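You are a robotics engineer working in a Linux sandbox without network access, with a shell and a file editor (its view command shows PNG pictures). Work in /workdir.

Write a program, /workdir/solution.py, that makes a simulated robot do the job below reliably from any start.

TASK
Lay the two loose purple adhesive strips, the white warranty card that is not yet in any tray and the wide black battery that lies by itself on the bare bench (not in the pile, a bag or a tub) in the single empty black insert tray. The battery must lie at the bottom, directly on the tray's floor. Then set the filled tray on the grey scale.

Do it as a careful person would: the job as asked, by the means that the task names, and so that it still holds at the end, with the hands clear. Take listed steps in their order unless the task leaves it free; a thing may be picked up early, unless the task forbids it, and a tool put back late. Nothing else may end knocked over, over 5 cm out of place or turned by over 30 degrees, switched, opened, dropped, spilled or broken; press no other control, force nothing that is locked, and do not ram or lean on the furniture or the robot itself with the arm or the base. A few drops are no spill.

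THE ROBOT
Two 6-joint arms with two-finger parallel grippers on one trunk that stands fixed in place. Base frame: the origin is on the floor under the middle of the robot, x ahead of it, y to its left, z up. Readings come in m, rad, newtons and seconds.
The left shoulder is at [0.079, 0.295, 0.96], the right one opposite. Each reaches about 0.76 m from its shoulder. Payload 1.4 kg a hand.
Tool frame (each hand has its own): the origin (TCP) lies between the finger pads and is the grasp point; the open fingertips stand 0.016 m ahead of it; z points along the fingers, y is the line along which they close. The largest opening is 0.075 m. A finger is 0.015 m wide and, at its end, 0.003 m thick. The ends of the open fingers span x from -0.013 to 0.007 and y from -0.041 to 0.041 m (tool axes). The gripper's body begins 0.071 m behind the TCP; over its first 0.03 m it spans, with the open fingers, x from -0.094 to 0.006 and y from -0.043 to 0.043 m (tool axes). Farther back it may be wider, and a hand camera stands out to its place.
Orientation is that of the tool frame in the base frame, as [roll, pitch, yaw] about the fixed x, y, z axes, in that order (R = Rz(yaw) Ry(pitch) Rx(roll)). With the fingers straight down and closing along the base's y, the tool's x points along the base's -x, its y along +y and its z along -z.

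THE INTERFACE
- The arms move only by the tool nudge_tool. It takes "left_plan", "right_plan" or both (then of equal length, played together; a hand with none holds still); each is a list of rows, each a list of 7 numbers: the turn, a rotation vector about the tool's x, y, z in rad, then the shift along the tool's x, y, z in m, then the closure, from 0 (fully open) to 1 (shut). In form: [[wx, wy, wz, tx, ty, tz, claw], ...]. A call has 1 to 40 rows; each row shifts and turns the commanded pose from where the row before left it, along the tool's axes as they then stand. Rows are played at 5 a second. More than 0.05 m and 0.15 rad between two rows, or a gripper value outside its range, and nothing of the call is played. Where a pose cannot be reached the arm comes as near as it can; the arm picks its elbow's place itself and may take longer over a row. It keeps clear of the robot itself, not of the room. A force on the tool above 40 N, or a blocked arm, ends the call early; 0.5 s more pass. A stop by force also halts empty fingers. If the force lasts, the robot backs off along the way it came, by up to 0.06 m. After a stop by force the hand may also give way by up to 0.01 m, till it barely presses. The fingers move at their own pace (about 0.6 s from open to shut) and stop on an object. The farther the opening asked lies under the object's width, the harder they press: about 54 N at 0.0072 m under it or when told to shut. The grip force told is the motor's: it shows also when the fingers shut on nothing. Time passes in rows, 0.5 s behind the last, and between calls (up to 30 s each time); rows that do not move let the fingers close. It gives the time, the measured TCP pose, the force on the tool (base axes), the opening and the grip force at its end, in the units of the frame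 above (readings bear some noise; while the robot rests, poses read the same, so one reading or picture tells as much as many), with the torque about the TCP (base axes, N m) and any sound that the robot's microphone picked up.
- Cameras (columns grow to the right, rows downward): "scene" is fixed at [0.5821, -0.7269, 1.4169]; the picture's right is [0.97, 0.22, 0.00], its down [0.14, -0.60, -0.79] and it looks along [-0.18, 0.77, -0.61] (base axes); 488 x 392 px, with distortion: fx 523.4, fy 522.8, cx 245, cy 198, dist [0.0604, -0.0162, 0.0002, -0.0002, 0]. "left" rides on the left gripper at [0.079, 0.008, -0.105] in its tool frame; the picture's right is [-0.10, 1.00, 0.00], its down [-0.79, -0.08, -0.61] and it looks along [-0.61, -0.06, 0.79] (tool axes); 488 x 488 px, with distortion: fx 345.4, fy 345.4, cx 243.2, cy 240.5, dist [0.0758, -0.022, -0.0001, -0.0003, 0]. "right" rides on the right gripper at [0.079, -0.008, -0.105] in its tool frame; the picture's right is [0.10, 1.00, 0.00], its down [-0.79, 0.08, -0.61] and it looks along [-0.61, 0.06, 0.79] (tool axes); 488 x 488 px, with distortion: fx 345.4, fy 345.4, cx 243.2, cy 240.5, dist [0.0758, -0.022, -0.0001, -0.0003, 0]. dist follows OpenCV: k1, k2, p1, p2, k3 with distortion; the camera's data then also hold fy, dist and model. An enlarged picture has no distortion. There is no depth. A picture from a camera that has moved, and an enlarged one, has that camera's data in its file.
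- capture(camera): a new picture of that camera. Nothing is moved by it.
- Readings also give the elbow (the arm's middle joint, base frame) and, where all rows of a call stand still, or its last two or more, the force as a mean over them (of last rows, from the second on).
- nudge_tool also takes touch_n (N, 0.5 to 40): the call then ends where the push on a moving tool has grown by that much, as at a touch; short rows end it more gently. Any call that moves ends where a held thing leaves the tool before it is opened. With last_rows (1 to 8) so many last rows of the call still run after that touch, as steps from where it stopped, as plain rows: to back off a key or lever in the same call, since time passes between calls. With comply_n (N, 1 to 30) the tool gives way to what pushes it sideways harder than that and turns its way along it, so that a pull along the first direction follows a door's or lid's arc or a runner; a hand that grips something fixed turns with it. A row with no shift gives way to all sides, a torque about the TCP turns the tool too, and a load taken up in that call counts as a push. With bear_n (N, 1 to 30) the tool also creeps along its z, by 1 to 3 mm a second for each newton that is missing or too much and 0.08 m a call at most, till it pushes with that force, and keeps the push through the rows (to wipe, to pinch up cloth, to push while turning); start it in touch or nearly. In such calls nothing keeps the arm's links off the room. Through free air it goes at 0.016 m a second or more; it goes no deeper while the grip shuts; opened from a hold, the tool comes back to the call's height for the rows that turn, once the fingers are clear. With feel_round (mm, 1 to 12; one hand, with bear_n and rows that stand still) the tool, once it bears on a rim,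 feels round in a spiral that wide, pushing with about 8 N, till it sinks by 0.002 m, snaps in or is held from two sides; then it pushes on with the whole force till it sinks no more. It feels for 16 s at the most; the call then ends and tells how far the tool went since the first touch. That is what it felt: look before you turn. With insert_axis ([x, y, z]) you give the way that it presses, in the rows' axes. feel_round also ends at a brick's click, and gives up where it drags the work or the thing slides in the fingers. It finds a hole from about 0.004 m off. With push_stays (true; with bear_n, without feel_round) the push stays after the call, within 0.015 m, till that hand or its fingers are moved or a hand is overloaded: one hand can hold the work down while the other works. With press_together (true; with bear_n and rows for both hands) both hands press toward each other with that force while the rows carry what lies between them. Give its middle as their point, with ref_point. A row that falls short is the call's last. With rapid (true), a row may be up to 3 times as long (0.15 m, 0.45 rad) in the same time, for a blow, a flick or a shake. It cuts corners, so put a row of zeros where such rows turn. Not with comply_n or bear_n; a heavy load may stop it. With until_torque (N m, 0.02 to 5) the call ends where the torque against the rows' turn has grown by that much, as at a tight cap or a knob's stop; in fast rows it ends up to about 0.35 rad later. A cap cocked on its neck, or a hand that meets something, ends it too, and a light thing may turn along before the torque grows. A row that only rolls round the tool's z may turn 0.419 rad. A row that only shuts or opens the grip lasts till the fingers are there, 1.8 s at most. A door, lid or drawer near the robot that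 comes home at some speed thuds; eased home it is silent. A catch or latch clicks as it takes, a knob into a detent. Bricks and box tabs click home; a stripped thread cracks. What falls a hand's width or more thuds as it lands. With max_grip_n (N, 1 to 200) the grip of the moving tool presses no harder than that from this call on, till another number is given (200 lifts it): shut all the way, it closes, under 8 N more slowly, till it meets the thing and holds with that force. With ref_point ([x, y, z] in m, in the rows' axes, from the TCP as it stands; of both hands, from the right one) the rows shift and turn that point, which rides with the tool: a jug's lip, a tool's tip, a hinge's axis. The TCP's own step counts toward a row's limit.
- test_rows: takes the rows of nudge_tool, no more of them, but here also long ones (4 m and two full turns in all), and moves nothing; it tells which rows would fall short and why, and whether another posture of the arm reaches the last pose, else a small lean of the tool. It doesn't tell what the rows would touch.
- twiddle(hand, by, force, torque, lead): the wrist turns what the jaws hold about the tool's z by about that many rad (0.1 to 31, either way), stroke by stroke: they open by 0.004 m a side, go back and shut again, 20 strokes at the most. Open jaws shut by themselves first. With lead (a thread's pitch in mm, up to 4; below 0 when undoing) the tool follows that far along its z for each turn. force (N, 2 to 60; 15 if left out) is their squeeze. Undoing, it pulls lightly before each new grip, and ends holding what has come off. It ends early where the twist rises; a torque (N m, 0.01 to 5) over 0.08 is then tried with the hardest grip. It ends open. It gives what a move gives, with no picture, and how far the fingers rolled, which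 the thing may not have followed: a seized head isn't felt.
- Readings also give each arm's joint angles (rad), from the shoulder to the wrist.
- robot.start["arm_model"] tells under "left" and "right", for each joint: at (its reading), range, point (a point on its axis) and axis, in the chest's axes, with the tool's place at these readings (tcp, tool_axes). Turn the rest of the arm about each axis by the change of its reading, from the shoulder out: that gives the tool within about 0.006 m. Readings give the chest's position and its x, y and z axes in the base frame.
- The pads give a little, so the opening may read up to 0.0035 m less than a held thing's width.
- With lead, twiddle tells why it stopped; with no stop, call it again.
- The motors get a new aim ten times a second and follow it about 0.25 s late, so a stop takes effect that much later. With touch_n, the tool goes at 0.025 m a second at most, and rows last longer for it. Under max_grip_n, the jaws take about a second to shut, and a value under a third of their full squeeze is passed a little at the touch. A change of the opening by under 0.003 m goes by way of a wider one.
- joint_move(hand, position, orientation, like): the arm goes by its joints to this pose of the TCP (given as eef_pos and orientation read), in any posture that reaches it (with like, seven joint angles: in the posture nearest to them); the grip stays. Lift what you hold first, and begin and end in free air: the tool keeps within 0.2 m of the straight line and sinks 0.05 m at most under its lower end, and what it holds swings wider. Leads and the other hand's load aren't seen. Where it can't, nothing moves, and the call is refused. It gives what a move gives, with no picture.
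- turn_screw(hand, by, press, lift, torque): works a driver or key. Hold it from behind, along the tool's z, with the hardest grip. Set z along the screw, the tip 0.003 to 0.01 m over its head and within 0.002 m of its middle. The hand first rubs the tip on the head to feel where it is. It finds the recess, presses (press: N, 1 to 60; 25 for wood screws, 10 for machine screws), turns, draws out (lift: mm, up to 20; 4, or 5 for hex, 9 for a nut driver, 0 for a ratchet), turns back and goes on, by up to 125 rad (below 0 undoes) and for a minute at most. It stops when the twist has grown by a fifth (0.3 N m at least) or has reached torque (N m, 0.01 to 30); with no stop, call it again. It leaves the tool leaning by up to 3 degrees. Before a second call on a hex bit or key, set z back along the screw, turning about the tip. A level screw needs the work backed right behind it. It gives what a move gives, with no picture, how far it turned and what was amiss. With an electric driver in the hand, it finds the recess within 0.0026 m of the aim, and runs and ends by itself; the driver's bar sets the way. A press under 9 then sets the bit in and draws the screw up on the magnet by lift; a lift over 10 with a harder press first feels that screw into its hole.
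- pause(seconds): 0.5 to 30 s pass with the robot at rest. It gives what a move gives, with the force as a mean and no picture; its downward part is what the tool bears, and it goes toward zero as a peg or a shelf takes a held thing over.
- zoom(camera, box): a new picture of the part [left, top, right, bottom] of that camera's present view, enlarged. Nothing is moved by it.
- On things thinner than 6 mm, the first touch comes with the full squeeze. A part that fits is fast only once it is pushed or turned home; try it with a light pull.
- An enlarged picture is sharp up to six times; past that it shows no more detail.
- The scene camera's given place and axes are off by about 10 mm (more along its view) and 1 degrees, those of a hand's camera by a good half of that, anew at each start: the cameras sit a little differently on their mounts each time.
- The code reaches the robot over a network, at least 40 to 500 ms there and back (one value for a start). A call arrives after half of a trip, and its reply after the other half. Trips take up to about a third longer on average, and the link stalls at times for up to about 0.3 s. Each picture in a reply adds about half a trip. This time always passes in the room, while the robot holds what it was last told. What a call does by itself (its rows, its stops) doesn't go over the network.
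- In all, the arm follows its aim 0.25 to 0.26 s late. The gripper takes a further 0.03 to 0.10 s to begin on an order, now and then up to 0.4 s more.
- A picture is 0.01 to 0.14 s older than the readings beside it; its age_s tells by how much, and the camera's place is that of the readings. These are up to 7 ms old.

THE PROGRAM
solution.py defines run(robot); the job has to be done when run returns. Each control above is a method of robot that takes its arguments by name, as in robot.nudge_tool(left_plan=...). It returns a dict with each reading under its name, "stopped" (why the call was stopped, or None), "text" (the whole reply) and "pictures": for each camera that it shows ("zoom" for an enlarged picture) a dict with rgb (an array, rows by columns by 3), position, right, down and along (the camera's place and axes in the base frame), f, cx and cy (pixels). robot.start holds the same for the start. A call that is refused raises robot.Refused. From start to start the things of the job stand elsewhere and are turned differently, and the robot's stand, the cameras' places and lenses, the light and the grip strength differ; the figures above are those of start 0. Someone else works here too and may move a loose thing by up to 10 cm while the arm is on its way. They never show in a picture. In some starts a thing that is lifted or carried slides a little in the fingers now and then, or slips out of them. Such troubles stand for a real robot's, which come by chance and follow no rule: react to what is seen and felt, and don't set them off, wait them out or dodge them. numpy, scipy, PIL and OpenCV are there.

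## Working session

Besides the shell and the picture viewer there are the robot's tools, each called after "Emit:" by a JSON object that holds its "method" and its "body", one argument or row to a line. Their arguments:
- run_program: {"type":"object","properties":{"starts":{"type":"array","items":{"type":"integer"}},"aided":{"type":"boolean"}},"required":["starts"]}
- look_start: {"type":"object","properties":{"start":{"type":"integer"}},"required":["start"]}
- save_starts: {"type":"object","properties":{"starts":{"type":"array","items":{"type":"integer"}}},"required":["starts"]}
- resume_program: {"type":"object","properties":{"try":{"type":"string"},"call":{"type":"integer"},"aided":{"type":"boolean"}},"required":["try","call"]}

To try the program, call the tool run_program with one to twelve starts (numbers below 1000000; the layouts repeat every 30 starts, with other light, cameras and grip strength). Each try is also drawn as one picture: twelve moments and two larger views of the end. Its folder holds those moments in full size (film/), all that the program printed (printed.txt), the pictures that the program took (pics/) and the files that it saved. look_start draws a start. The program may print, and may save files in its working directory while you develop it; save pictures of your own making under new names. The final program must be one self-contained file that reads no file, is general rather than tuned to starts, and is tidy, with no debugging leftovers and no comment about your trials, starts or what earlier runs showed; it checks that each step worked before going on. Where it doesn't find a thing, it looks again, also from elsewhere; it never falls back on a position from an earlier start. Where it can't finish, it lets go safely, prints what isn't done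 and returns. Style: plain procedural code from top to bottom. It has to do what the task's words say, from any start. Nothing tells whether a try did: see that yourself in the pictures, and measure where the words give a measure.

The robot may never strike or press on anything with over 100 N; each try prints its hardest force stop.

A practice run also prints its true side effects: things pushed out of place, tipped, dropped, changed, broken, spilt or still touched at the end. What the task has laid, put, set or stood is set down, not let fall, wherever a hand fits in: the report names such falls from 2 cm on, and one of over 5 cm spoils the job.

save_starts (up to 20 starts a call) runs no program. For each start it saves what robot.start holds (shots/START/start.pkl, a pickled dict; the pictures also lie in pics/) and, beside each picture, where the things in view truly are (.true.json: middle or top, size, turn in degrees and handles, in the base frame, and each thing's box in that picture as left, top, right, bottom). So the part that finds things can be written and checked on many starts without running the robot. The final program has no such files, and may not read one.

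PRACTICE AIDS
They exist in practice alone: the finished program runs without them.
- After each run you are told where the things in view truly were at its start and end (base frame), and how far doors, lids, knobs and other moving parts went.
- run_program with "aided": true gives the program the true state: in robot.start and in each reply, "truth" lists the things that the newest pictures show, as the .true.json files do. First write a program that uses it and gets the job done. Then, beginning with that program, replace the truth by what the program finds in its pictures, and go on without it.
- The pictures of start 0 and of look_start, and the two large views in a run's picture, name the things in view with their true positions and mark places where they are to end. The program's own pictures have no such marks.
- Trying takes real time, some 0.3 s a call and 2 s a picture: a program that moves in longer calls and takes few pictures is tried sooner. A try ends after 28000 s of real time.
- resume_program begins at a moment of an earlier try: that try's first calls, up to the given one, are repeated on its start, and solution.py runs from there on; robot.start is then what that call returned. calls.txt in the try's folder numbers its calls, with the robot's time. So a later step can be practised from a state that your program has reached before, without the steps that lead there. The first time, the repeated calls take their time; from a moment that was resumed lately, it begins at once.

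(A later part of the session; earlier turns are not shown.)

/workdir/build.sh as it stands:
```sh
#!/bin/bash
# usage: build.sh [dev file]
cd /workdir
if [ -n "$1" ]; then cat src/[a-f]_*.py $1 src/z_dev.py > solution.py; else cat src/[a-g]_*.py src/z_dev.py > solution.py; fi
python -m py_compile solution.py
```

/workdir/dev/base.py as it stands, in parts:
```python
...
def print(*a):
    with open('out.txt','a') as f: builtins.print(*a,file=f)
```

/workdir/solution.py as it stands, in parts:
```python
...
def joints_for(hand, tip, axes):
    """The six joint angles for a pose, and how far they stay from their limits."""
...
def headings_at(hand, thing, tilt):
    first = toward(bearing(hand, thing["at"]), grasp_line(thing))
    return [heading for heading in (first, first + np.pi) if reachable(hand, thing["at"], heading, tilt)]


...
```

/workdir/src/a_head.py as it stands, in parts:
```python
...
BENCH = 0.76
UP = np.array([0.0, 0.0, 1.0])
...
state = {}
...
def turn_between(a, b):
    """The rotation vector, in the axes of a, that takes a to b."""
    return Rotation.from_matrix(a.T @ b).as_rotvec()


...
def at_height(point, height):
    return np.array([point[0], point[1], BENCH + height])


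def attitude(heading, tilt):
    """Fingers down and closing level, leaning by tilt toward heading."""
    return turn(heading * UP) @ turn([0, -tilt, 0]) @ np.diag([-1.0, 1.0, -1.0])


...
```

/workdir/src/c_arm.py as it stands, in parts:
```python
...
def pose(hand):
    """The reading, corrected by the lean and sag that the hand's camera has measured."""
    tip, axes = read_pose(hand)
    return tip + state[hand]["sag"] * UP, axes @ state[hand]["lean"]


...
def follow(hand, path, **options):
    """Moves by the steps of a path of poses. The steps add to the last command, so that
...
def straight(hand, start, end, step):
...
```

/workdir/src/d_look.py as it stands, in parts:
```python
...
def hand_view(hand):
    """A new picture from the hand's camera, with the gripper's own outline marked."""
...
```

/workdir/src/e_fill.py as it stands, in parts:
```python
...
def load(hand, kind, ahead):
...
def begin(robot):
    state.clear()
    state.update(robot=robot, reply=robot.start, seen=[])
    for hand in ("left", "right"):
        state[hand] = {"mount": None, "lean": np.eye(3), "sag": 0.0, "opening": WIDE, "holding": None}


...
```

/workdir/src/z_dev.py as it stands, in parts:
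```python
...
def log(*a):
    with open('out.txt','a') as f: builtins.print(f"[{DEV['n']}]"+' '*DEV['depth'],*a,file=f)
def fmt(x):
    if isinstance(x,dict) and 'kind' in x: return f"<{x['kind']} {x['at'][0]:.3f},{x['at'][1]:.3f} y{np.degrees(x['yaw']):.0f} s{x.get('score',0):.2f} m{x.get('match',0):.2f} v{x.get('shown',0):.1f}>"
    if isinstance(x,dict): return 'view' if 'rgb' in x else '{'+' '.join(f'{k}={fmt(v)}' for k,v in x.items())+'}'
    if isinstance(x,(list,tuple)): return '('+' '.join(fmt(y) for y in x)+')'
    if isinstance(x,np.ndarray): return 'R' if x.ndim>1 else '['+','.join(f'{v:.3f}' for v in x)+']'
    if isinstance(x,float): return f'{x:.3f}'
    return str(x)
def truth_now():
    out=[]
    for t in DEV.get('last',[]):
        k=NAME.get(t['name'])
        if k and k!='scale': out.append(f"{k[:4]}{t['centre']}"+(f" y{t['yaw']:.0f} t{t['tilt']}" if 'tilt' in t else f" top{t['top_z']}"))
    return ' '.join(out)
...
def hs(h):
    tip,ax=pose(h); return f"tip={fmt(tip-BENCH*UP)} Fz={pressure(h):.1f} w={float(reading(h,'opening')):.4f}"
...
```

```bash
cd /workdir && cat src/e_fill.py src/f_weigh.py src/g_run.py src/z_dev.py; ls tools dev runs
```

```text
# ---------------------------------------------------------------- filling the tray

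def grasp_line(thing):
    """The heading, up to a half turn, at which the fingers close across a thing."""
    return thing["yaw"] + (np.pi / 2 if thing["kind"] == "strip" else 0)


def toward(heading, line):
    """The direction of a line that is nearer to heading."""
    return heading + wrapped(line - heading, np.pi)


def headings_at(hand, thing, tilt):
    first = toward(bearing(hand, thing["at"]), grasp_line(thing))
    return [heading for heading in (first, first + np.pi) if reachable(hand, thing["at"], heading, tilt)]


def least_tilt(hand, thing, tray):
    """The least lean of the fingers with which the hand reaches both a thing and the tray."""
    for tilt in np.radians(np.arange(20 if thing["kind"] == "strip" else 8, 44, 2)):
        if headings_at(hand, thing, tilt) and headings_at(hand, tray, tilt):
            return tilt
    return None


def sight_again(hand, thing, view=None):
    """The same thing as the hand's camera sees it now, or None if it is no longer there."""
    remember(thing)
    view, things = look(hand, view)
    near = [other for other in things if same(thing, other)]
    return view, min(near, key=lambda other: np.linalg.norm(other["at"] - thing["at"]), default=None)


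def take_hold(hand, kind, corners):
    """Notes what the hand holds, and the room that this takes up in front of its camera."""
    tip, axes = pose(hand)
    state[hand].update(holding=kind, bulk=(corners - tip) @ axes)


def holds(hand, view, kind):
    if kind == "tray":
        return 0.002 < reading(hand, "opening") < 0.014 and reading(hand, "grasp_force") > 15
    if kind == "battery":
        return abs(reading(hand, "opening") - 0.055) < 0.004 and reading(hand, "grasp_force") > 15
    tip, axes = pose(hand)
    arch = grid(tip + 0.012 * UP, heading_of(hand, tip, axes), 0.008, 0.008, 0.002)
    return sample(view[kind], project(view, arch)).mean() > 0.5


def let_go(hand, opening, height=0.045):
    grip(hand, opening, 0.003)
    state[hand]["holding"] = None
    rise(hand, height)


def pick(hand, thing, tilt):
    """Stands the fingertips on the bench either side of a thing, closes them on its edges
    and lifts it. A sheet bows up between them. Tells whether the hand holds it."""
    kind = thing["kind"]
    heading = headings_at(hand, thing, tilt)[0]
    grip(hand, WIDE)
    height = 0.036
    for _ in range(5):
        go(hand, at_height(thing["at"], height), attitude(heading, tilt), height / 6)
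        seen = sight_again(hand, thing)[1]
        if seen is None:
            return False
        shift = np.linalg.norm(seen["at"] - thing["at"]) + 0.05 * abs(wrapped(grasp_line(seen) - heading, np.pi))
        thing, heading = seen, toward(heading, grasp_line(seen))
        if height < 0.02 and shift < 0.006:
            break
        if shift < 0.015:
            height = 0.014
    else:
        return False
    if not go(hand, at_height(thing["at"], 0.003), attitude(heading, tilt), 0.003, 0.008):
        return False
    press_evenly(hand, 6 if kind == "battery" else 9, heading)
    grip(hand, PINCH[kind], 0.006)
    ease_off(hand)
    half_width = float(reading(hand, "opening")) / 2
    take_hold(hand, kind, box({"at": pose(hand)[0], "yaw": heading}, HELD[kind][0], half_width, 0, HELD[kind][1]))
    forget(thing)
    go(hand, at_height(thing["at"], CARRY), attitude(heading, tilt), 0.008, 0.01)
    return holds(hand, hand_view(hand), kind)


def line_up(hand, tilt, ahead):
    """Brings a full hand low over the tray, by way of a place from which its near end shows.
    Gives the heading there, or None if the hand has lost what it held."""
    for _ in range(3):
        headings = headings_at(hand, state["tray"], tilt)
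        if not headings:
            raise Unfinished("the tray is out of reach")
        heading = headings[0]
        for offset in (-0.04, ahead):
            go(hand, at_height(state["tray"]["at"] + offset * along(heading), CARRY), attitude(heading, tilt), 0.005)
            view = hand_view(hand)
            if not holds(hand, view, state[hand]["holding"]):
                return None
            seen = sight_again(hand, state["tray"], view)[1]
            if seen is None:
                state["tray"] = find_tray(hand)[1]
                break
            shift = np.linalg.norm(seen["at"] - state["tray"]["at"])
            state["tray"], heading = seen, toward(heading, seen["yaw"])
        else:
            if shift < 0.01:
                return heading
    raise Unfinished("the hand cannot be lined up with the tray")


def lay(hand, tilt, ahead):
    """Lets what the hand holds go just over what lies in the tray, so that the fingertips
    drag nothing. Tells whether it was still held then."""
    kind = state[hand]["holding"]
    heading = line_up(hand, tilt, ahead)
    if heading is None:
        return False
    spot = state["tray"]["at"] + ahead * along(heading)
    go(hand, at_height(spot, 0.018), attitude(heading, tilt), 0.002, 0.008)
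    go(hand, at_height(spot, 0.005 if kind == "battery" else 0.0115), attitude(heading, tilt), 0.0025, 0.005)
    if kind == "battery":
        touch_down(hand, 4)
    held = holds(hand, hand_view(hand), kind)
    let_go(hand, RELEASE[kind])
    return held


def find_tray(hand):
    view, tray = find(hand, "tray")
    if tray is None:
        raise Unfinished("the tray is not to be seen")
    return view, tray


def load(hand, kind, ahead):
    for _ in range(5):
        thing = find(hand, kind)[1]
        if thing is None:
            raise Unfinished(f"no loose {kind} is to be seen")
        tilt = least_tilt(hand, thing, state["tray"])
        if tilt is None:
            raise Unfinished(f"the {kind} is out of reach")
        if pick(hand, thing, tilt) and lay(hand, tilt, ahead):
            state["tray"] = sight_again(hand, state["tray"])[1] or state["tray"]
            return
        let_go(hand, WIDE)
    raise Unfinished(f"the {kind} does not stay in the hand")


def park(hand):
    rise(hand, 0.1, 0.03)
    side = 1 if hand == "left" else -1
    go(hand, at_height([0.28, 0.4 * side], 0.2), attitude(0, 0.1), 0.03, 0.04)


def begin(robot):
    state.clear()
    state.update(robot=robot, reply=robot.start, seen=[])
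    for hand in ("left", "right"):
        state[hand] = {"mount": None, "lean": np.eye(3), "sag": 0.0, "opening": WIDE, "holding": None}


def fill():
    park("right")
    get_ready("left")
    state["tray"] = find_tray("left")[1]
    for kind, ahead in (("battery", 0), ("card", 0), ("strip", -0.017), ("strip", 0.017)):
        load("left", kind, ahead)
    park("left")




# ---------------------------------------------------------------- carrying the tray

def tub_points(view, centre):
    """Points at the carried tray's height that the coloured tubs may take up."""
    points = grid(at_height(centre, 0.045), 0, 0.24, 0.24, 0.004)
    vivid = sample(view["vivid"] * view["free"], project(view, points)) > 0.5
    solid = cv2.morphologyEx(vivid.astype(np.uint8), cv2.MORPH_OPEN, np.ones((2, 2))) > 0
    return points[solid & (outside(state["tray"], points) > 0)]


def wall(centre, heading, side):
    """The middle of an end wall of the tray, which then lies across the heading."""
    return centre + side * WALL * along(heading + np.pi / 2)


def berths(scale, tubs, headings):
    """Places and headings for the tray on the scale, each with its cost: near the middle,
    and clear of the tare button and the tubs."""
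    shifts = [np.zeros(3)] + [size * along(k * np.pi / 6) for size in (0.01, 0.02, 0.03) for k in range(12)]
    for heading in headings:
        for shift in shifts:
            tray = {"kind": "tray", "at": scale["at"] + shift, "yaw": heading + np.pi / 2}
            room = min(outside(tray, placed(scale, BUTTON)), outside(tray, tubs).min(initial=1)) - 0.01
            if room > 0.004:
                yield (np.linalg.norm(shift) + 2.5 * max(0.018 - room, 0)) * 100, tray["at"], heading


def plan_carry(hand, tray, scale, tubs):
    """Chooses the wall to hold, the fingers' lean and heading there, and the tray's berth."""
    first = toward(bearing(hand, tray["at"]), tray["yaw"] + np.pi / 2)
    grasps = [(side, heading, tilt) for side in (1, -1) for heading in (first, first + np.pi)
              for tilt in np.radians(np.arange(10, 46, 5))
              if reachable(hand, wall(tray["at"], heading, side), heading, tilt)]
    ends = berths(scale, tubs, bearing(hand, scale["at"]) + np.radians(np.arange(-100, 101, 8)))
    options = [(cost + 2 * tilt + 0.4 * abs(wrapped(last - heading)), side, heading, tilt, goal, last)
               for cost, goal, last in ends for side, heading, tilt in grasps]
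    for _, side, heading, tilt, goal, last in sorted(options, key=lambda option: option[0]):
        if reachable(hand, wall(goal, last, side) + 0.018 * UP, last, tilt):
            return side, heading, tilt, goal, last
    raise Unfinished("the hand cannot reach both the tray and the scale")


def take_tray(hand, side, heading, tilt):
    """Straddles an end wall of the tray, pinches it and lifts. Gives the heading there, or
    None if the hand does not hold the tray."""
    grip(hand, STRADDLE)
    tray, height = state["tray"], 0.05
    for _ in range(5):
        go(hand, at_height(wall(tray["at"], heading, side), height), attitude(heading, tilt), height / 8)
        seen = sight_again(hand, tray)[1]
        if seen is None:
            return None
        shift = np.linalg.norm(seen["at"] - tray["at"])
        tray, heading = seen, toward(heading, seen["yaw"] + np.pi / 2)
        if height < 0.03 and shift < 0.006:
            break
        if shift < 0.015:
            height = 0.026
    else:
        return None
    spot = wall(tray["at"], heading, side)
    if not go(hand, at_height(spot, 0.005), attitude(heading, tilt), 0.002, 0.006):
        return None
    touch_down(hand, 3)
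    grip(hand, 0, 0.006)
    take_hold(hand, "tray", box(tray, 0.097, 0.053, 0, 0.014))
    forget(tray)
    state["tray"] = tray
    go(hand, at_height(spot, LIFT), attitude(heading, tilt), 0.003, 0.006)
    return heading if holds(hand, None, "tray") else None


def move_tray(hand, side, tilt, centre, heading):
    """Carries the tray level to a place and heading, in short stages. Tells whether it is still held."""
    tip, axes = pose(hand)
    first = heading_of(hand, tip, axes)
    start = wall(tip, first, -side)
    swing = heading_of(hand, centre, attitude(heading, tilt)) - first
    count = int(max(np.linalg.norm((centre - start)[:2]) / 0.06, abs(swing) / 0.4)) + 1
    for s in np.linspace(0, 1, count + 1)[1:]:
        state["tray"] = {"kind": "tray", "at": at_height(start + s * (centre - start), 0),
                         "yaw": first + s * swing + np.pi / 2}
        arrived = go(hand, at_height(wall(state["tray"]["at"], first + s * swing, side), LIFT),
                     attitude(first + s * swing, tilt), 0.004, 0.012)
        if not holds(hand, None, "tray"):
            return False
        if not arrived:
            raise Unfinished("the way to the scale is blocked")
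    return True


def turning_place(hand, start, goal, tubs):
    """A place on the way where the tray can turn without touching a tub."""
    place = (start + goal) / 2
    for _ in range(12):
        if np.linalg.norm((tubs - place)[:, :2], axis=1).min(initial=1) > 0.125:
            break
        place = place - 0.01 * along(bearing(hand, place))
    return place


def set_down(hand, height):
    """Lowers the tray till it rests and opens the fingers."""
    tip, axes = pose(hand)
    go(hand, at_height(tip, height + 0.006), axes, 0.002, 0.005)
    touch_down(hand, 3)
    let_go(hand, STRADDLE, height + 0.05)


def weigh(hand):
    get_ready(hand)
    for _ in range(4):
        view, scale = find(hand, "scale")
        if scale is None:
            raise Unfinished("the scale is not to be seen")
        tubs = tub_points(view, scale["at"])
        view, state["tray"] = find_tray(hand)
        tubs = np.vstack([tubs, tub_points(view, state["tray"]["at"])])
        side, heading, tilt, goal, last = plan_carry(hand, state["tray"], scale, tubs)
        heading = take_tray(hand, side, heading, tilt)
        if heading is not None:
            via = turning_place(hand, state["tray"]["at"], goal, tubs)
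            if all(move_tray(hand, side, tilt, *stage) for stage in ((via, heading), (via, last), (goal, last))):
                seen = sight_again(hand, scale)[1]
                if seen:
                    move_tray(hand, side, tilt, goal + seen["at"] - scale["at"], last)
                    sight_again(hand, seen)
                set_down(hand, SHAPE["scale"][2])
                hand_view(hand)
                overlook(hand, goal)
                hand_view(hand)
                return
        let_go(hand, STRADDLE)
    raise Unfinished("the tray does not stay in the hand")


def run(robot):
    begin(robot)
    fill()
    weigh("right")
    park("right")
# ================= development wrapper
import builtins, pickle, time, traceback
np.set_printoptions(precision=1, suppress=True, linewidth=200)
LOG=[]; DEV={'n':0,'truth':{}, 'depth':0}
NAME={'insert tray':'tray','check scale':'scale','wide battery':'battery','warranty card':'card','adhesive strip':'strip'}
def log(*a):
    with open('out.txt','a') as f: builtins.print(f"[{DEV['n']}]"+' '*DEV['depth'],*a,file=f)
def fmt(x):
    if isinstance(x,dict) and 'kind' in x: return f"<{x['kind']} {x['at'][0]:.3f},{x['at'][1]:.3f} y{np.degrees(x['yaw']):.0f} s{x.get('score',0):.2f} m{x.get('match',0):.2f} v{x.get('shown',0):.1f}>"
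    if isinstance(x,dict): return 'view' if 'rgb' in x else '{'+' '.join(f'{k}={fmt(v)}' for k,v in x.items())+'}'
    if isinstance(x,(list,tuple)): return '('+' '.join(fmt(y) for y in x)+')'
    if isinstance(x,np.ndarray): return 'R' if x.ndim>1 else '['+','.join(f'{v:.3f}' for v in x)+']'
    if isinstance(x,float): return f'{x:.3f}'
    return str(x)
def truth_now():
    out=[]
    for t in DEV.get('last',[]):
        k=NAME.get(t['name'])
        if k and k!='scale': out.append(f"{k[:4]}{t['centre']}"+(f" y{t['yaw']:.0f} t{t['tilt']}" if 'tilt' in t else f" top{t['top_z']}"))
    return ' '.join(out)
class Spy:
    def __init__(s,r):
        s.r=r; s.start=dict(r.start)
        if 'scene' not in s.start.get('pictures',{}): s.start['pictures']=r.capture(camera='scene')['pictures']
    def __getattr__(s,name):
        def call(**kw):
            out=getattr(s.r,name)(**kw); DEV['n']+=1
            if out.get('truth'): DEV['last']=out['truth']
            if out.get('stopped'): log('STOPPED',out['stopped'][:110])
            if name=='capture':
                h=kw['camera']; p=dict(out['pictures'][h]); p['rgb']=cv2.imencode('.png',p['rgb'])[1]
                LOG.append(dict(n=DEV['n'],cam=h,pic=p,state={k:v for k,v in state['reply'].items() if k not in('pictures','text','truth','arm_model')},truth=out.get('truth'),hand=dict(state.get(h,{})),seen=list(state['seen'])))
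            return out
        return call
def hs(h):
    tip,ax=pose(h); return f"tip={fmt(tip-BENCH*UP)} Fz={pressure(h):.1f} w={float(reading(h,'opening')):.4f}"
def trace(name,before=False,after=None):
    if name not in globals(): return
    f=globals()[name]
    def g(*a,**k):
        if before: log('>',name,fmt(a)); DEV['depth']+=1
        try: r=f(*a,**k)
        finally:
            if before: DEV['depth']-=1
        extra=after(a,r) if after else ''
        if extra is not None: log('<',name,'' if before else fmt([x for x in a if not isinstance(x,dict)]),'=',fmt(r),extra)
        return r
    globals()[name]=g
for n in('find',): trace(n,True)
for n in('pick','lay','load','take_tray','move_tray','set_down','weigh','push_in'): trace(n,True,lambda a,r:'\n        TRUTH '+truth_now())
trace('look',after=lambda a,r:f"lean={np.degrees(Rotation.from_matrix(state[a[0]]['lean']).as_rotvec())} sag={state[a[0]]['sag']*1000:.1f} h={(pose(a[0])[0][2]-BENCH)*1000:.0f}")
trace('go',after=lambda a,r:None if r else 'MISS '+hs(a[0]))
for n in('press_evenly','touch_down','holds'): trace(n,after=lambda a,r:hs(a[0]))
trace('learn_mount',after=lambda a,r:fmt(state[a[0]]['mount']))
for n in('plan_carry','contains','least_tilt','turning_place'): trace(n)
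_run=run
def run(robot):
    t0=time.process_time()
    try: _run(Spy(robot))
    except Exception: log(traceback.format_exc()[-900:]); builtins.print('EXC')
    finally: log('END cpu',round(time.process_time()-t0),truth_now()); pickle.dump(LOG,open('log.pkl','wb'))
dev:
aid.py
base.py
e1.py
e2.py
e3.py
e4.py
vis0.py
x1.py
x2.py
x3.py
x4.py
x5.py
x6.py

runs:
002_start1
004_start0
005_start24
005_start6
006_start6
007_start6
008_start27
009_start27
010_start27
011_start7
012_start7
013_start5
013_start7
014_start5
014_start7
015_start5
015_start7
016_start5
017_start5
018_start1
018_start12
018_start14
018_start2
018_start3
018_start7
019_start1
019_start14
019_start2
020_start1
021_start1
022_start1
022_start13
022_start6
022_start7
023_start1
023_start13
023_start2
023_start7

tools:
cal1.py
col.py
held.py
kin.py
list.py
log.sh
mix.py
mont.py
pics.py
reg.py
relook.py
res.sh
sheet.py
stiff.py
track.py
traydim.py
tv1.py
tv2.py
tv3.py
```

View /workdir/start0/pics/000_scene.png

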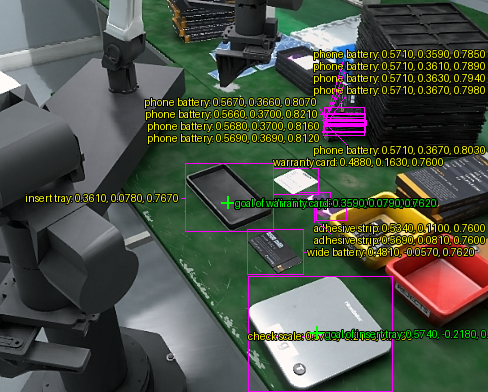

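```bash
cd /workdir && cat tools/log.sh tools/pics.py tools/mix.py tools/track.py tools/res.sh tools/relook.py; cat dev/x6.py; ls runs/018_start1 runs/018_start1/pics | head -60
```

```text
#!/bin/bash
# compact log: log.sh RUN from to
awk -v a=${2:-0} -v b=${3:-9999} '{ if (match($0,/^\[[0-9]+\]/)) n=substr($0,2,RLENGTH-2)+0; if (n>=a && n<=b) print }' /workdir/runs/$1/out.txt | grep -v '^ *[~^]\+ *$' | grep -v '^  File\|^    [a-z]\|^$' | sed -e 's/(view //; s/(left[^)]*) = //; s/(right[^)]*) = //; s/ top0\.[0-9]*//g; s/0\.\([0-9][0-9][0-9]\)/.\1/g; s/, /,/g; s/  */ /g' | cut -c1-${4:-200}
import sys,pickle,cv2,numpy as np
sys.path.insert(0,'/workdir/tools'); from sheet import sheet
L=pickle.load(open(f'/workdir/runs/{sys.argv[1]}/log.pkl','rb')); a,b=int(sys.argv[2]),int(sys.argv[3]); sc=float(sys.argv[4]) if len(sys.argv)>4 else 0.6
ims=[]
for l in L:
    if a<=l['n']<=b:
        im=cv2.resize(cv2.imdecode(l['pic']['rgb'],1),None,fx=sc,fy=sc,interpolation=cv2.INTER_AREA); cv2.putText(im,f"{l['n']} {l['cam']}",(4,14),0,0.5,(255,255,0),1); ims.append(im)
sheet(ims,min(len(ims),int(1500/(488*sc))),'/workdir/view/m.png'); print(len(ims))
import sys,pickle,cv2,numpy as np
sys.path.insert(0,'/workdir/tools'); from sheet import sheet
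sc=float(sys.argv[1]); ims=[]
for a in sys.argv[2:]:
    run,ns=a.split(':'); L={l['n']:l for l in pickle.load(open(f'/workdir/runs/{run}/log.pkl','rb'))}
    for n in ns.split(','):
        l=L[int(n)]; im=cv2.resize(cv2.imdecode(l['pic']['rgb'],1),None,fx=sc,fy=sc,interpolation=cv2.INTER_AREA); cv2.putText(im,f"{run[3:]} {n}",(4,14),0,0.5,(255,255,0),1); ims.append(im)
sheet(ims,min(len(ims),int(1500/(488*sc))),'/workdir/view/m.png')
import sys,pickle,numpy as np
# prints when things' true places change while not held
for run in sys.argv[1:]:
    L=pickle.load(open(f'/workdir/runs/{run}/log.pkl','rb')); last={}; out=[]
    for l in L:
        for t in l['truth'] or []:
            k=t['name']
            if k not in('insert tray','check scale','wide battery','warranty card') or t['centre'][1]>0.5: continue
            c=np.array(t['centre']); hold=l['hand'].get('holding')
            if hold and k.endswith(hold): last.pop(k,None); continue
            if k in last and np.linalg.norm(c-last[k][1])>0.006: out.append(f"{k.split()[-1]} {last[k][0]}->{l['n']} {((c-last[k][1])*1000).round().astype(int).tolist()}")
            last[k]=(l['n'],c)
    print(run,'; '.join(out))
#!/bin/bash
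for r in "$@"; do echo == $r; grep "RES\|STOPPED\|Error" /workdir/runs/$r/out.txt | sed 's/.*STOPPED stopped in row \([0-9]*\) (left hand): the held thing.*/L\1/; s/^.*RES//; s/ sp[0-9/]*//g; s/| #[0-9]* /| /g; s/ top[0-9]* |/ |/g; s/| p[-0-9]* dz[-0-9]* top/| top/; s/strip/s/; s/card/c/; s/, /,/' | awk '/^L/{printf "%s ",$0; next}{print}' | cut -c1-100; done
import pickle,sys
exec(open('/workdir/solution.py').read().split('# ================= development')[0])
sys.path.insert(0,'/workdir/tools'); from sheet import sheet
np.set_printoptions(precision=3,suppress=True,linewidth=200)
class Fake:
    def capture(self,camera): return {'pictures':{camera:self.pic}}
def restore(run,n):
    L=pickle.load(open(f'/workdir/runs/{run}/log.pkl','rb')); l=[x for x in L if x['n']==n][0]
    rb=Fake(); rb.pic=dict(l['pic'],rgb=cv2.imdecode(l['pic']['rgb'],1)); h=l['cam']
    state.update(robot=rb,reply=l['state'],seen=list(l['seen'])); state[h]=dict(l['hand']); return h,l
if __name__=='__main__':
    ims=[]
    for n in sys.argv[2:]:
        h,l=restore(sys.argv[1],int(n)); v=hand_view(h); tip,_=pose(h)
        im=(v['rgb']*(0.6+0.7*v['free'][...,None])).clip(0,255).astype(np.uint8)
        for kind in SHAPE:
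            for c in candidates(v,kind,tip,0.08+tip[2]-BENCH+SHAPE[kind][0]/2,LEAST[kind]-0.2):
                if kind=='scale': c=face_button(v,c)
                ch,(f,)=fit(v,tip,[c]); print(n,kind,c['at'][:2],round(np.degrees(c['yaw'])),round(c['score'],2),'fit',np.degrees(ch[:2]),round(ch[2]*1000,1),round(f['match'],2),round(f['shown'],2),f.get('button',''))
                if c['score']>LEAST[kind]:
                    for p in project(leaned(v,tip,ch),placed(f,silhouette(f,v['eye'])[0])): cv2.circle(im,tuple(int(x) for x in p.clip(-99,999)),1,(255,0,0),-1)
        ims.append(im)
    sheet(ims,min(3,len(ims)),'/workdir/view/m.png')


def sheet_state(h,kind,near):
    v=hand_view(h); tip,A=pose(h)
    ts=[t for t in DEV['last'] if t['name'].endswith(kind)]
    if not ts: return '?'
    t=min(ts,key=lambda t:np.linalg.norm(np.array(t['centre'])-near)); c=np.array(t['own_corners']); f=along(heading_of(h,tip,A)); y=np.array([-f[1],f[0],0])
    e=[c[1]-c[0],c[2]-c[1],c[2]-c[3],c[3]-c[0]]; i=int(abs(e[0]@y)>abs(e[1]@y)); d=(e[i]+e[i+2])/2
    if 'sgn' not in DEV or DEV['sgn'] is None: DEV['sgn']=(i,np.sign(d@f))
    i=DEV['sgn'][0]; d=(e[i]+e[i+2])/2*DEV['sgn'][1]
    return f"#{DEV['n']} p{np.degrees(np.arctan2(d[2],d@f)):.0f} dz{(c[:,2].mean()-tip[2])*1000:.0f} top{(t['top_z']-BENCH)*1000:.0f} sp{np.linalg.norm(e[1-i])*1000:.0f}/{np.linalg.norm(e[3-i])*1000:.0f}"


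def pick2(hand, thing, tilt, force, step, pinch):
    kind = thing["kind"]
    heading = headings_at(hand, thing, tilt)[0]
    grip(hand, WIDE)
    height = 0.036
    for _ in range(5):
        go(hand, at_height(thing["at"], height), attitude(heading, tilt), height / 5)
        seen = sight_again(hand, thing)[1]
        if seen is None:
            return None
        shift = np.linalg.norm(seen["at"] - thing["at"]) + 0.05 * abs(wrapped(grasp_line(seen) - heading, np.pi))
        thing, heading = seen, toward(heading, grasp_line(seen))
        if height < 0.02 and shift < 0.006:
            break
        if shift < 0.015:
            height = 0.014
    grip(hand,0.068 if kind=='strip' else WIDE)
    go(hand, at_height(thing["at"], 0.003), attitude(heading, tilt), 0.003, 0.008)
    press_evenly(hand, force[0], heading)
    if force[1]: bear(hand, force[1]-pressure(hand))
    DEV['f']=f"F{pressure(hand):.1f} M{along(heading)@reading(hand,'moment'):.2f}"
    grip(hand, pinch, step)
    ease_off(hand)
    go(hand, at_height(thing["at"], CARRY), attitude(heading, tilt), 0.008, 0.01)
    return thing


def run(robot):
    begin(robot)
    h="left"
    get_ready(h)
    for kind,pinch,tests in (('strip',0.045,[(t,f,0.003) for t in (10,20,30) for f in ((5,0),(9,3))]*2),('card',0.046,[(t,f,0.003) for t in (8,20) for f in ((5,0),(9,3))])):
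        thing=None
        for tilt0,force,step in tests:
            if thing is None:
                if find(h,kind)[1] is None: break
                thing=min([t for t in state['seen'] if t['kind']==kind],key=lambda t:np.linalg.norm(t['at']-foot(h)))
            tilts=[t for t in np.radians(np.arange(tilt0,50,2)) if headings_at(h,thing,t)]
            tilt=tilts[0]
            DEV['sgn']=None; n0=DEV['n']
            seen=pick2(h,thing,tilt,force,step,pinch)
            if seen is None: forget(thing); thing=None; continue
            thing=seen
            tip,A=pose(h)
            r=[sheet_state(h,kind,tip)]
            follow(h,straight(h,(tip,A),(at_height([0.4,0.08],0.04),attitude(-0.78,tilt)),0.02)+straight(h,(at_height([0.4,0.08],0.04),attitude(-0.78,tilt)),(tip,A),0.02))
            r.append(sheet_state(h,kind,tip))
            go(h,at_height(tip,0.006),A,0.004,0.008)
            let_go(h,RELEASE[kind],0.036)
            r.append(sheet_state(h,kind,tip))
            log('RES',kind,round(np.degrees(tilt)),force,DEV['f'],' | '.join(r))
runs/018_start1:
calls.txt
film
film.png
log.pkl
out.txt
pics
printed.txt
solution.py

runs/018_start1/pics:
000_left.json
000_left.png
000_right.json
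000_right.png
000_scene.json
000_scene.png
004_left.json
004_left.png
007_left.json
007_left.png
009_left.json
009_left.png
012_left.json
012_left.png
017_left.json
017_left.png
023_left.json
023_left.png
036_left.json
036_left.png
041_left.json
041_left.png
043_left.json
043_left.png
056_left.json
056_left.png
062_left.json
062_left.png
065_left.json
065_left.png
069_left.json
069_left.png
073_left.json
073_left.png
097_left.json
097_left.png
099_left.json
099_left.png
103_left.json
103_left.png
110_left.json
110_left.png
115_left.json
115_left.png
118_left.json
118_left.png
123_left.json
123_left.png
130_left.json
```

```bash
cd /workdir && tools/log.sh 018_start1 0 70 220; sed -n 20,45p runs/018_start1/calls.txt | cut -c1-200; cat runs/018_start1/printed.txt | head -20
```

```text
[6] < learn_mount (left view)) = None ([.075,.005,-.118] R)
[6] > find (left tray)
[8] < look (<tray .363,.085 y135 s0.98 m0.93 v1.0> <card .490,.169 y50 s0.95 m1.00 v0.7>)) lean=[ 0.5 -1.7 -0. ] sag=4.3 h=154
[8] < find = <tray .363,.085 y135 s0.98 m0.93 v1.0>) 
[8] > load (left battery 0)
[8] > find (left battery)
[10] < look (<tray .368,.082 y135 s0.99 m1.00 v0.3> <scale .561,-.225 y308 s0.94 m1.00 v0.7> <battery .489,-.056 y135 s0.93 m0.82 v1.0>)) lean=[-0.2 -3.1 0.1] sag=3.9 h=154
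[10] < find = <battery .489,-.056 y135 s0.93 m0.82 v1.0>) 
[10] < least_tilt .384 
[10] > pick (left <battery .489,-.056 y135 s0.93 m0.82 v1.0> .384)
[14] < look (<battery .489,-.058 y136 s1.04 m0.97 v1.0>)) lean=[-0.7 -4.5 0.3] sag=2.8 h=36
[19] < look (<battery .490,-.059 y136 s1.04 m0.84 v1.0>)) lean=[-0.7 -4.4 0.3] sag=2.0 h=14
[25] < press_evenly None tip=[.488,-.058,.003] Fz=7.0 w=.0749
[30] < holds True tip=[.489,-.058,.033] Fz=-1.6 w=.0549
[30] < pick = True 
 TRUTH batt[.478,-.055,0.79] y-45 t0 stri[.534,0.11,0.76] stri[.569,.081,0.76] card[.488,.163,0.76] tray[.361,.078,.767] y-45 t0
[30] > lay (left .384 0)
[34] < holds True tip=[.337,.111,.033] Fz=-1.0 w=.0549
[34] < look (<tray .352,.094 y134 s0.97 m1.00 v0.3>)) lean=[-0.9 -2.9 0.4] sag=3.5 h=34
[36] < holds True tip=[.354,.097,.032] Fz=-0.8 w=.0549
[36] < look (<tray .351,.093 y134 s1.00 m1.00 v0.3> <card .490,.164 y50 s0.87 m1.00 v0.4>)) lean=[-0.7 -2.7 0.3] sag=3.5 h=32
[46] < touch_down None tip=[.353,.093,.006] Fz=5.7 w=.0549
[47] < holds True tip=[.353,.093,.006] Fz=5.7 w=.0549
[50] < lay = True 
 TRUTH batt[.346,.093,.764] y-46 t0 stri[.534,0.11,0.76] stri[.569,.081,0.76] card[.488,.163,0.76] tray[.348,.091,.767] y-46 t0
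[51] < look (<tray .351,.094 y135 s1.01 m0.89 v0.5> <card .492,.165 y50 s1.00 m1.00 v0.3>)) lean=[-0.8 -2.8 0.3] sag=3.5 h=46
[51] < load = None 
 TRUTH batt[.346,.093,.764] y-46 t0 stri[.534,0.11,0.76] stri[.569,.081,0.76] card[.488,.163,0.76] tray[.348,.091,.767] y-46 t0
[51] > load (left card 0)
[51] > find (left card)
[54] < look (<card .493,.166 y50 s1.08 m1.00 v1.0> <tray .352,.096 y134 s1.00 m0.80 v0.3> <strip .539,.113 y39 s0.96 m0.95 v1.0> <strip .574,.085 y50 s0.95 m0.95 v1.0>)) lean=[ 0.4 -4.3 0.3] sag=-3.5 h=154
[54] < find = <card .493,.166 y50 s1.08 m1.00 v1.0>) 
[54] < least_tilt .140 
[54] > pick (left <card .493,.166 y50 s1.08 m1.00 v1.0> .140)
[57] < look (<card .491,.168 y50 s1.06 m1.00 v1.0> <strip .537,.115 y39 s0.99 m0.95 v1.0> <strip .572,.087 y49 s0.95 m0.97 v0.7>)) lean=[ 3. -0.8 0.1] sag=2.6 h=45
[60] < look (<card .490,.166 y49 s1.08 m1.00 v1.0> <strip .536,.113 y38 s1.04 m0.95 v1.0> <strip .571,.084 y50 s0.89 m0.92 v0.2>)) lean=[ 3. -0.6 0.1] sag=2.2 h=12
20 27.0 s nudge_tool
21 28.2 s nudge_tool
22 29.8 s nudge_tool
23 31.5 s nudge_tool
24 33.1 s nudge_tool
25 34.8 s nudge_tool
26 37.5 s nudge_tool
27 39.1 s nudge_tool
28 40.8 s nudge_tool
29 42.2 s nudge_tool
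30 42.3 s capture
31 45.9 s nudge_tool
32 47.1 s nudge_tool
33 48.3 s nudge_tool
34 48.5 s capture
35 50.4 s nudge_tool
36 50.5 s capture
37 52.5 s nudge_tool
38 53.8 s nudge_tool
39 55.0 s nudge_tool
40 56.2 s nudge_tool
41 57.5 s nudge_tool
42 59.1 s nudge_tool
43 60.4 s nudge_tool
44 61.6 s nudge_tool
45 62.9 s nudge_tool
EXC
```

```bash
cd /workdir && cat dev/x3.py; cat > dev/x7.py <<'EOF'


def run(robot):
    begin(robot)
    L=pickle.load(open('/workdir/runs/018_start1/log.pkl','rb')); l=[x for x in L if x['n']==30][0]
    state['left'].update(l['hand']); state['left']['holding']=None; state['seen']=l['seen']
    h='left'
    tip,A=pose(h)
    goal=(at_height([0.337,0.111],0.03),attitude(np.radians(-45),0.384))
    for a,b in ((pose(h),goal),(goal,(tip,A))):
        path=straight(h,a,b,0.02)
        for k in range(0,len(path)-1,2):
            follow(h,path[k:k+3])
            p,ax=pose(h)
            log('RES',k,hs(h),'want',fmt(path[min(k+2,len(path)-1)][0]-BENCH*UP),np.degrees(turn_between(path[min(k+2,len(path)-1)][1],ax)))
        hand_view(h); log('RES',truth_now())
EOF
./build.sh dev/x7.py
```

```text
def run(robot):
    begin(robot)
    state["tray"]={"kind":"tray","at":np.array([0.36,0.08,BENCH]),"yaw":-0.78}
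    weigh("right")
    park("right")
```

Emit:
{"method": "resume_program", "body": {
  "try": "018_start1",
  "call": 30,
  "aided": true
}}

```text
start 1: the program ran to its end; ended at 60 s after 15 calls; force stops 0; side effects: wide battery is still touched; picture: runs/024_start1/film.png
truly, at the start (base frame, m): wide battery middle [0.481, -0.057, 0.762], turned -45.0 degrees; insert top [0.359, 0.079, 0.762], turned -45.0 degrees; adhesive strip middle [0.534, 0.11, 0.76], its own corners [[0.503, 0.104, 0.76], [0.522, 0.08, 0.76], [0.565, 0.116, 0.76], [0.546, 0.139, 0.76]], 100% lying open; adhesive strip middle [0.569, 0.081, 0.76], its own corners [[0.54, 0.07, 0.76], [0.562, 0.05, 0.76], [0.599, 0.093, 0.76], [0.576, 0.112, 0.76]], 100% lying open; warranty card middle [0.488, 0.163, 0.76], its own corners [[0.44, 0.156, 0.76], [0.489, 0.114, 0.76], [0.536, 0.17, 0.76], [0.487, 0.211, 0.76]], 100% lying open; insert tray middle [0.361, 0.078, 0.767], turned -45.0 degrees; check scale middle [0.552, -0.223, 0.769], turned 38.0 degrees; phone battery middle [0.566, 0.37, 0.821], turned -173.0 degrees; phone battery middle [0.568, 0.37, 0.816], turned -170.0 degrees; phone battery middle [0.567, 0.366, 0.807], turned -165.0 degrees; phone battery middle [0.569, 0.369, 0.812], turned -169.0 degrees; phone battery middle [0.571, 0.367, 0.803], turned -164.0 degrees; phone battery middle [0.571, 0.363, 0.794], turned -156.0 degrees; phone battery middle [0.571, 0.367, 0.798], turned -163.0 degrees; phone battery middle [0.571, 0.361, 0.789], turned -157.0 degrees; phone battery middle [0.571, 0.359, 0.785], turned -157.0 degrees
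truly, at the end (base frame, m): wide battery middle [0.49, -0.059, 0.803], turned -46.0 degrees; insert top [0.359, 0.079, 0.762], turned -45.0 degrees; adhesive strip middle [0.534, 0.11, 0.76], its own corners [[0.503, 0.104, 0.76], [0.522, 0.08, 0.76], [0.565, 0.116, 0.76], [0.546, 0.139, 0.76]], 100% lying open; adhesive strip middle [0.569, 0.081, 0.76], its own corners [[0.54, 0.07, 0.76], [0.562, 0.05, 0.76], [0.599, 0.093, 0.76], [0.576, 0.112, 0.76]], 100% lying open; warranty card middle [0.488, 0.163, 0.76], its own corners [[0.44, 0.156, 0.76], [0.489, 0.114, 0.76], [0.536, 0.17, 0.76], [0.487, 0.211, 0.76]], 100% lying open; insert tray middle [0.361, 0.078, 0.767], turned -45.0 degrees; check scale middle [0.552, -0.223, 0.769], turned 38.0 degrees; phone battery middle [0.645, 0.027, 0.765], turned 45.0 degrees; returns tub middle [0.661, 0.011, 0.785], turned -45.0 degrees; phone battery middle [0.677, -0.006, 0.765], turned 46.0 degrees; check scale tare button middle [0.631, -0.241, 0.779], slid to -0.0 (shut 0.0, open 0.002); rejects tub middle [0.76, -0.088, 0.785], turned -45.0 degrees; packed carton middle [0.798, 0.151, 0.791], turned -50.0 degrees; packed carton middle [0.796, 0.156, 0.811], turned -55.0 degrees; packed carton middle [0.799, 0.156, 0.77], turned -53.0 degrees; phone battery middle [0.571, 0.357, 0.776], turned -151.0 degrees
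truly, parts that move: check scale tare button slides from 0 (shut) to 2 (open) mm: -0 at the start, -0 to -0 on the way, -0 at the end
```

```bash
cd /workdir && grep RES runs/024_start1/out.txt | cut -c1-200; python - <<'EOF'
import pickle
L=pickle.load(open('/workdir/runs/018_start1/log.pkl','rb'))
for l in L:
    if l['n'] in (30,34,36):
        for t in l['truth']:
            if t['name'] in('wide battery','insert tray'): print(l['n'],t['name'],t['centre'],t.get('yaw'),t.get('tilt'))
        print(l['state']['left_eef_pos'],l['state']['left_joint angles'] if 'left_joint angles' in l['state'] else l['state'].keys())
EOF
```

```text
[1] RES 0 tip=[0.469,-0.034,0.049] Fz=-1.1 w=0.0546 want [0.464,-0.030,0.032] [-0.  -3.2  0.1]
[2] RES 2 tip=[0.431,0.004,0.024] Fz=-2.3 w=0.0546 want [0.439,-0.001,0.032] [ 0.2  1.1 -0.1]
[3] RES 4 tip=[0.413,0.026,0.033] Fz=-1.9 w=0.0546 want [0.413,0.027,0.031] [-0.1 -0.2 -0.2]
[4] RES 6 tip=[0.389,0.055,0.031] Fz=-1.3 w=0.0546 want [0.388,0.055,0.031] [ 0.  -0.1  0. ]
[5] RES 8 tip=[0.363,0.083,0.029] Fz=-1.4 w=0.0546 want [0.362,0.083,0.030] [-0.  -0.  -0.1]
[6] RES 10 tip=[0.338,0.110,0.030] Fz=-1.3 w=0.0546 want [0.337,0.111,0.030] [-0.1 -0.1 -0.1]
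[7] RES batt[0.33, 0.11, 0.792] y-46 t1 stri[0.534, 0.11, 0.76] top0.76 stri[0.569, 0.081, 0.76] top0.76 card[0.488, 0.163, 0.76] top0.76 tray[0.361, 0.078, 0.767] y-45 t0
[8] RES 0 tip=[0.364,0.084,0.034] Fz=-0.2 w=0.0546 want [0.362,0.083,0.030] [ 0.1 -1.2  0.1]
[9] RES 2 tip=[0.389,0.055,0.036] Fz=-0.4 w=0.0546 want [0.388,0.055,0.031] [ 0.5 -1.3  0.2]
[10] RES 4 tip=[0.414,0.026,0.038] Fz=-0.9 w=0.0546 want [0.413,0.027,0.031] [ 0.7 -1.3  0.2]
[11] RES 6 tip=[0.440,-0.002,0.041] Fz=-0.3 w=0.0546 want [0.439,-0.001,0.032] [ 0.7 -1.4  0.3]
[12] RES 8 tip=[0.465,-0.029,0.041] Fz=-0.1 w=0.0546 want [0.464,-0.030,0.032] [ 0.5 -1.2  0.1]
[13] RES 10 tip=[0.489,-0.055,0.033] Fz=-1.1 w=0.0546 want [0.489,-0.058,0.032] [0.7 0.1 0.1]
[14] RES batt[0.492, -0.06, 0.806] y-46 t3 stri[0.534, 0.11, 0.76] top0.76 stri[0.569, 0.081, 0.76] top0.76 card[0.488, 0.163, 0.76] top0.76 tray[0.361, 0.078, 0.767] y-45 t0
30 wide battery [0.478, -0.055, 0.79] -45.0 0
30 insert tray [0.361, 0.078, 0.767] -45.0 0
[0.4879, -0.0563, 0.8068] [0.691, 1.333, 0.0, 0.37, 1.136, 1.539, -0.079]
34 wide battery [0.33, 0.112, 0.794] -46.0 4
34 insert tray [0.348, 0.091, 0.767] -46.0 0
[0.3356, 0.1132, 0.8069] [0.581, 0.333, 0.0, 2.168, 0.332, 1.492, -0.194]
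36 wide battery [0.347, 0.099, 0.792] -46.0 5
36 insert tray [0.348, 0.091, 0.767] -46.0 0
[0.352, 0.0992, 0.8047] [0.588, 0.394, 0.0, 2.089, 0.333, 1.492, -0.187]
```

```bash
cd /workdir && cat tools/list.py; ls shots | tr '\n' ' '; cat > tools/reach.py <<'EOF'
import json,glob,sys
exec(open('/workdir/solution.py').read().split('# ================= development')[0])
NAME={'insert tray':'tray','check scale':'scale','wide battery':'battery','warranty card':'card','adhesive strip':'strip'}
def things(s):
    out=[]
    for t in json.load(open(f'/workdir/shots/{s}/pics/000_scene.true.json')) if True else []:
        pass
def load_true(s):
    f=glob.glob(f'/workdir/shots/{s}/**/*scene*.true.json',recursive=True)[0]
    d=json.load(open(f)); d=d if isinstance(d,list) else d.get('things',d)
    out=[]
    for t in d:
        k=NAME.get(t['name'])
        if not k or t['centre'][1]>0.5: continue
        if 'own_corners' in t:
            c=np.array(t['own_corners']); e=max([c[1]-c[0],c[2]-c[1]],key=np.linalg.norm); yaw=np.arctan2(e[1],e[0])
        else: yaw=np.radians(t['yaw'])
        out.append({'kind':k,'at':at_height(t['centre'],0),'yaw':yaw})
    return out
if __name__=='__main__':
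  for s in range(30):
    T=load_true(s); tray=[t for t in T if t['kind']=='tray'][0]; r=f"{s:2d} tray {tray['at'][0]:.2f},{tray['at'][1]:.2f} y{np.degrees(tray['yaw']):.0f} "
    for t in T:
        if t['kind'] in('tray','scale'): continue
        r+=t['kind'][0]
        for h in('left','right'):
            best='--'
            for tilt in np.radians(np.arange(8,50,2)):
                hs=[x for x in headings_at(h,t,tilt) if joints_for(h,t['at'],attitude(x,tilt))[0][2]>0.8]
                if hs and headings_at(h,tray,tilt): best=f'{np.degrees(tilt):.0f}'; break
            r+=' '+best
        r+=' | '
    print(r)
EOF
python tools/reach.py
```

```text
import json,numpy as np,pickle,sys
other=set()
for s in range(int(sys.argv[1]),int(sys.argv[2])):
    T={}
    for c in ['scene','left','right']:
        for t in json.load(open(f'/workdir/shots/{s}/pics/000_{c}.true.json'))['things']:
            k=(t['name'],tuple(t.get('centre',t.get('top',[0]))))
            T.setdefault(k,(t,[]))[1].append(c[0])
    out=[]
    for (n,c),(t,cs) in sorted(T.items()):
        if n in('phone battery','insert'): continue
        if 'own_corners' in t:
            o=np.array(t['own_corners']); e1=o[1]-o[0]; e2=o[2]-o[1]
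            out.append(f"{n.split()[-1]} {c[0]:.3f},{c[1]:.3f} {np.linalg.norm(e1)*1000:.0f}x{np.linalg.norm(e2)*1000:.0f} y{np.degrees(np.arctan2(e2[1],e2[0])):.0f}")
        elif 'size' in t and 'yaw' in t: out.append(f"{n.split()[-1]} {c[0]:.3f},{c[1]:.3f} {[int(round(1000*x)) for x in t['size']]} y{t['yaw']:.0f} z{t['foot_top_z'][0]}")
        else: other.add(json.dumps(t))
    d=pickle.load(open(f'/workdir/shots/{s}/start.pkl','rb'))
    print(s,' | '.join(out), d['pictures']['scene']['position'])
for o in list(other)[:10]: print(o)
0 1 10 11 12 13 14 15 16 17 18 19 2 20 21 22 23 24 25 26 27 28 29 3 30 31 32 33 34 35 36 37 38 39 4 5 6 7 8 9  0 tray 0.36,0.08 y-45 b 24 8 | s 16 -- | s 26 -- | c 8 42 | 
 1 tray 0.36,0.08 y-45 b 24 8 | s 16 -- | s 26 -- | c 8 42 | 
 2 tray 0.33,0.11 y-45 b 14 8 | s 8 -- | s 16 -- | c 8 44 | 
 3 tray 0.40,0.04 y-45 b 36 18 | s 28 -- | s 36 -- | c 8 42 | 
 4 tray 0.40,0.11 y-45 b 26 -- | s 22 -- | s 32 -- | c 8 -- | 
 5 tray 0.36,0.08 y-45 b 24 8 | s 16 -- | s 26 -- | c 8 42 | 
 6 tray 0.33,0.11 y-45 b 14 8 | s 8 -- | s 16 -- | c 8 44 | 
 7 tray 0.33,0.11 y-45 b 14 8 | s 8 -- | s 16 -- | c 8 44 | 
 8 tray 0.36,0.08 y-45 b 24 8 | s 16 -- | s 26 -- | c 8 42 | 
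 9 tray 0.36,0.08 y-45 b 24 8 | s 16 -- | s 26 -- | c 8 42 | 
10 tray 0.36,0.08 y-45 b 24 8 | s 16 -- | s 26 -- | c 8 42 | 
11 tray 0.40,0.04 y-45 b 36 18 | s 28 -- | s 36 -- | c 8 42 | 
12 tray 0.36,0.15 y-45 b 16 -- | s 10 -- | s 20 -- | c 8 -- | 
13 tray 0.33,0.11 y-45 b 14 8 | s 8 -- | s 16 -- | c 8 44 | 
14 tray 0.40,0.04 y-45 b 36 18 | s 28 -- | s 36 -- | c 8 42 | 
15 tray 0.33,0.11 y-45 b 14 8 | s 8 -- | s 16 -- | c 8 44 | 
16 tray 0.36,0.08 y-45 b 24 8 | s 16 -- | s 26 -- | c 8 42 | 
17 tray 0.36,0.08 y-45 b 24 8 | s 16 -- | s 26 -- | c 8 42 | 
18 tray 0.36,0.08 y-45 b 24 8 | s 16 -- | s 26 -- | c 8 42 | 
19 tray 0.36,0.15 y-45 b 16 -- | s 10 -- | s 20 -- | c 8 -- | 
20 tray 0.36,0.08 y-45 b 24 8 | s 16 -- | s 26 -- | c 8 42 | 
21 tray 0.40,0.04 y-45 b 36 18 | s 28 -- | s 36 -- | c 8 42 | 
22 tray 0.40,0.04 y-45 b 36 18 | s 28 -- | s 36 -- | c 8 42 | 
23 tray 0.33,0.11 y-45 b 14 8 | s 8 -- | s 16 -- | c 8 44 | 
24 tray 0.36,0.08 y-45 b 24 8 | s 16 -- | s 26 -- | c 8 42 | 
25 tray 0.40,0.04 y-45 b 36 18 | s 28 -- | s 36 -- | c 8 42 | 
26 tray 0.36,0.08 y-45 b 24 8 | s 16 -- | s 26 -- | c 8 42 | 
27 tray 0.43,0.08 y-45 b 38 -- | s 34 -- | s 42 -- | c 26 -- | 
28 tray 0.36,0.08 y-45 b 24 8 | s 16 -- | s 26 -- | c 8 42 | 
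29 tray 0.40,0.11 y-45 b 26 -- | s 22 -- | s 32 -- | c 8 -- | 
```

```bash
cd /workdir && python - <<'EOF'
import pickle
for r in ('015_start5','016_start5','018_start7','018_start12'):
    try:
        L=pickle.load(open(f'/workdir/runs/{r}/log.pkl','rb')); print(r,[(l['n'],l['cam'][0]) for l in L])
    except Exception as e: print(r,e)
EOF
python tools/mix.py 0.75 018_start1:8,10,14,51,54 016_start5:8,10
```

```text
015_start5 [(4, 'l'), (6, 'l'), (8, 'l'), (10, 'l'), (12, 'l'), (14, 'l'), (16, 'l'), (20, 'l'), (22, 'l'), (30, 'l'), (33, 'l'), (35, 'l'), (41, 'l'), (45, 'l'), (48, 'l'), (51, 'l'), (57, 'l'), (72, 'l'), (75, 'l'), (77, 'l'), (82, 'l'), (86, 'l'), (89, 'l'), (93, 'l'), (95, 'l'), (107, 'l'), (110, 'l'), (112, 'l'), (116, 'l'), (120, 'l'), (123, 'l'), (126, 'l'), (129, 'l'), (139, 'l'), (142, 'l'), (144, 'l'), (148, 'l'), (152, 'l'), (157, 'r'), (159, 'r'), (161, 'r'), (163, 'r'), (165, 'r'), (167, 'r')]
016_start5 [(3, 'r'), (5, 'r'), (6, 's'), (8, 'r'), (10, 'r'), (12, 'r'), (14, 'r'), (16, 'r'), (19, 'r'), (24, 'r'), (27, 'r'), (33, 'r'), (36, 'r'), (38, 'r'), (41, 'r'), (42, 's'), (45, 'r'), (48, 'r'), (54, 'r'), (58, 'r'), (61, 'r'), (64, 'r'), (66, 'r'), (72, 'r'), (75, 'r'), (77, 'r'), (80, 'r'), (81, 's'), (85, 'r'), (88, 'r'), (98, 'r'), (102, 'r')]
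018_start7 [(4, 'l'), (6, 'l'), (7, 's'), (9, 'l'), (11, 'l'), (13, 'l'), (15, 'l'), (18, 'l'), (20, 'l'), (29, 'l'), (32, 'l'), (37, 'l'), (40, 'l'), (45, 'l'), (54, 'l'), (57, 'l'), (59, 'l'), (65, 'l'), (69, 'l'), (72, 'l'), (75, 'l'), (78, 'l'), (94, 'l'), (97, 'l'), (100, 'l'), (102, 'l'), (105, 'l'), (109, 'l'), (113, 'l'), (115, 'l'), (119, 'l'), (121, 'l'), (130, 'l'), (133, 'l'), (138, 'l'), (142, 'l'), (144, 'l'), (153, 'l'), (156, 'l'), (159, 'l'), (166, 'l'), (170, 'l'), (173, 'l'), (175, 'l'), (177, 'l'), (178, 's'), (180, 'l'), (182, 'l'), (184, 'l'), (186, 'l'), (188, 'l'), (190, 'l'), (192, 'l')]
018_start12 [(4, 'l'), (6, 'l'), (8, 'l'), (10, 'l'), (13, 'l'), (16, 'l'), (23, 'l'), (26, 'l'), (28, 'l'), (34, 'l'), (38, 'l'), (41, 'l'), (44, 'l'), (50, 'l'), (62, 'l'), (65, 'l'), (68, 'l'), (70, 'l'), (72, 'l'), (75, 'l'), (78, 'l'), (81, 'l'), (85, 'l')]
```

```bash
cd /workdir && python tools/mix.py 0.75 018_start1:8,14,51 015_start5:45,86,152,163 018_start12:38
```

```text
(no output)
```

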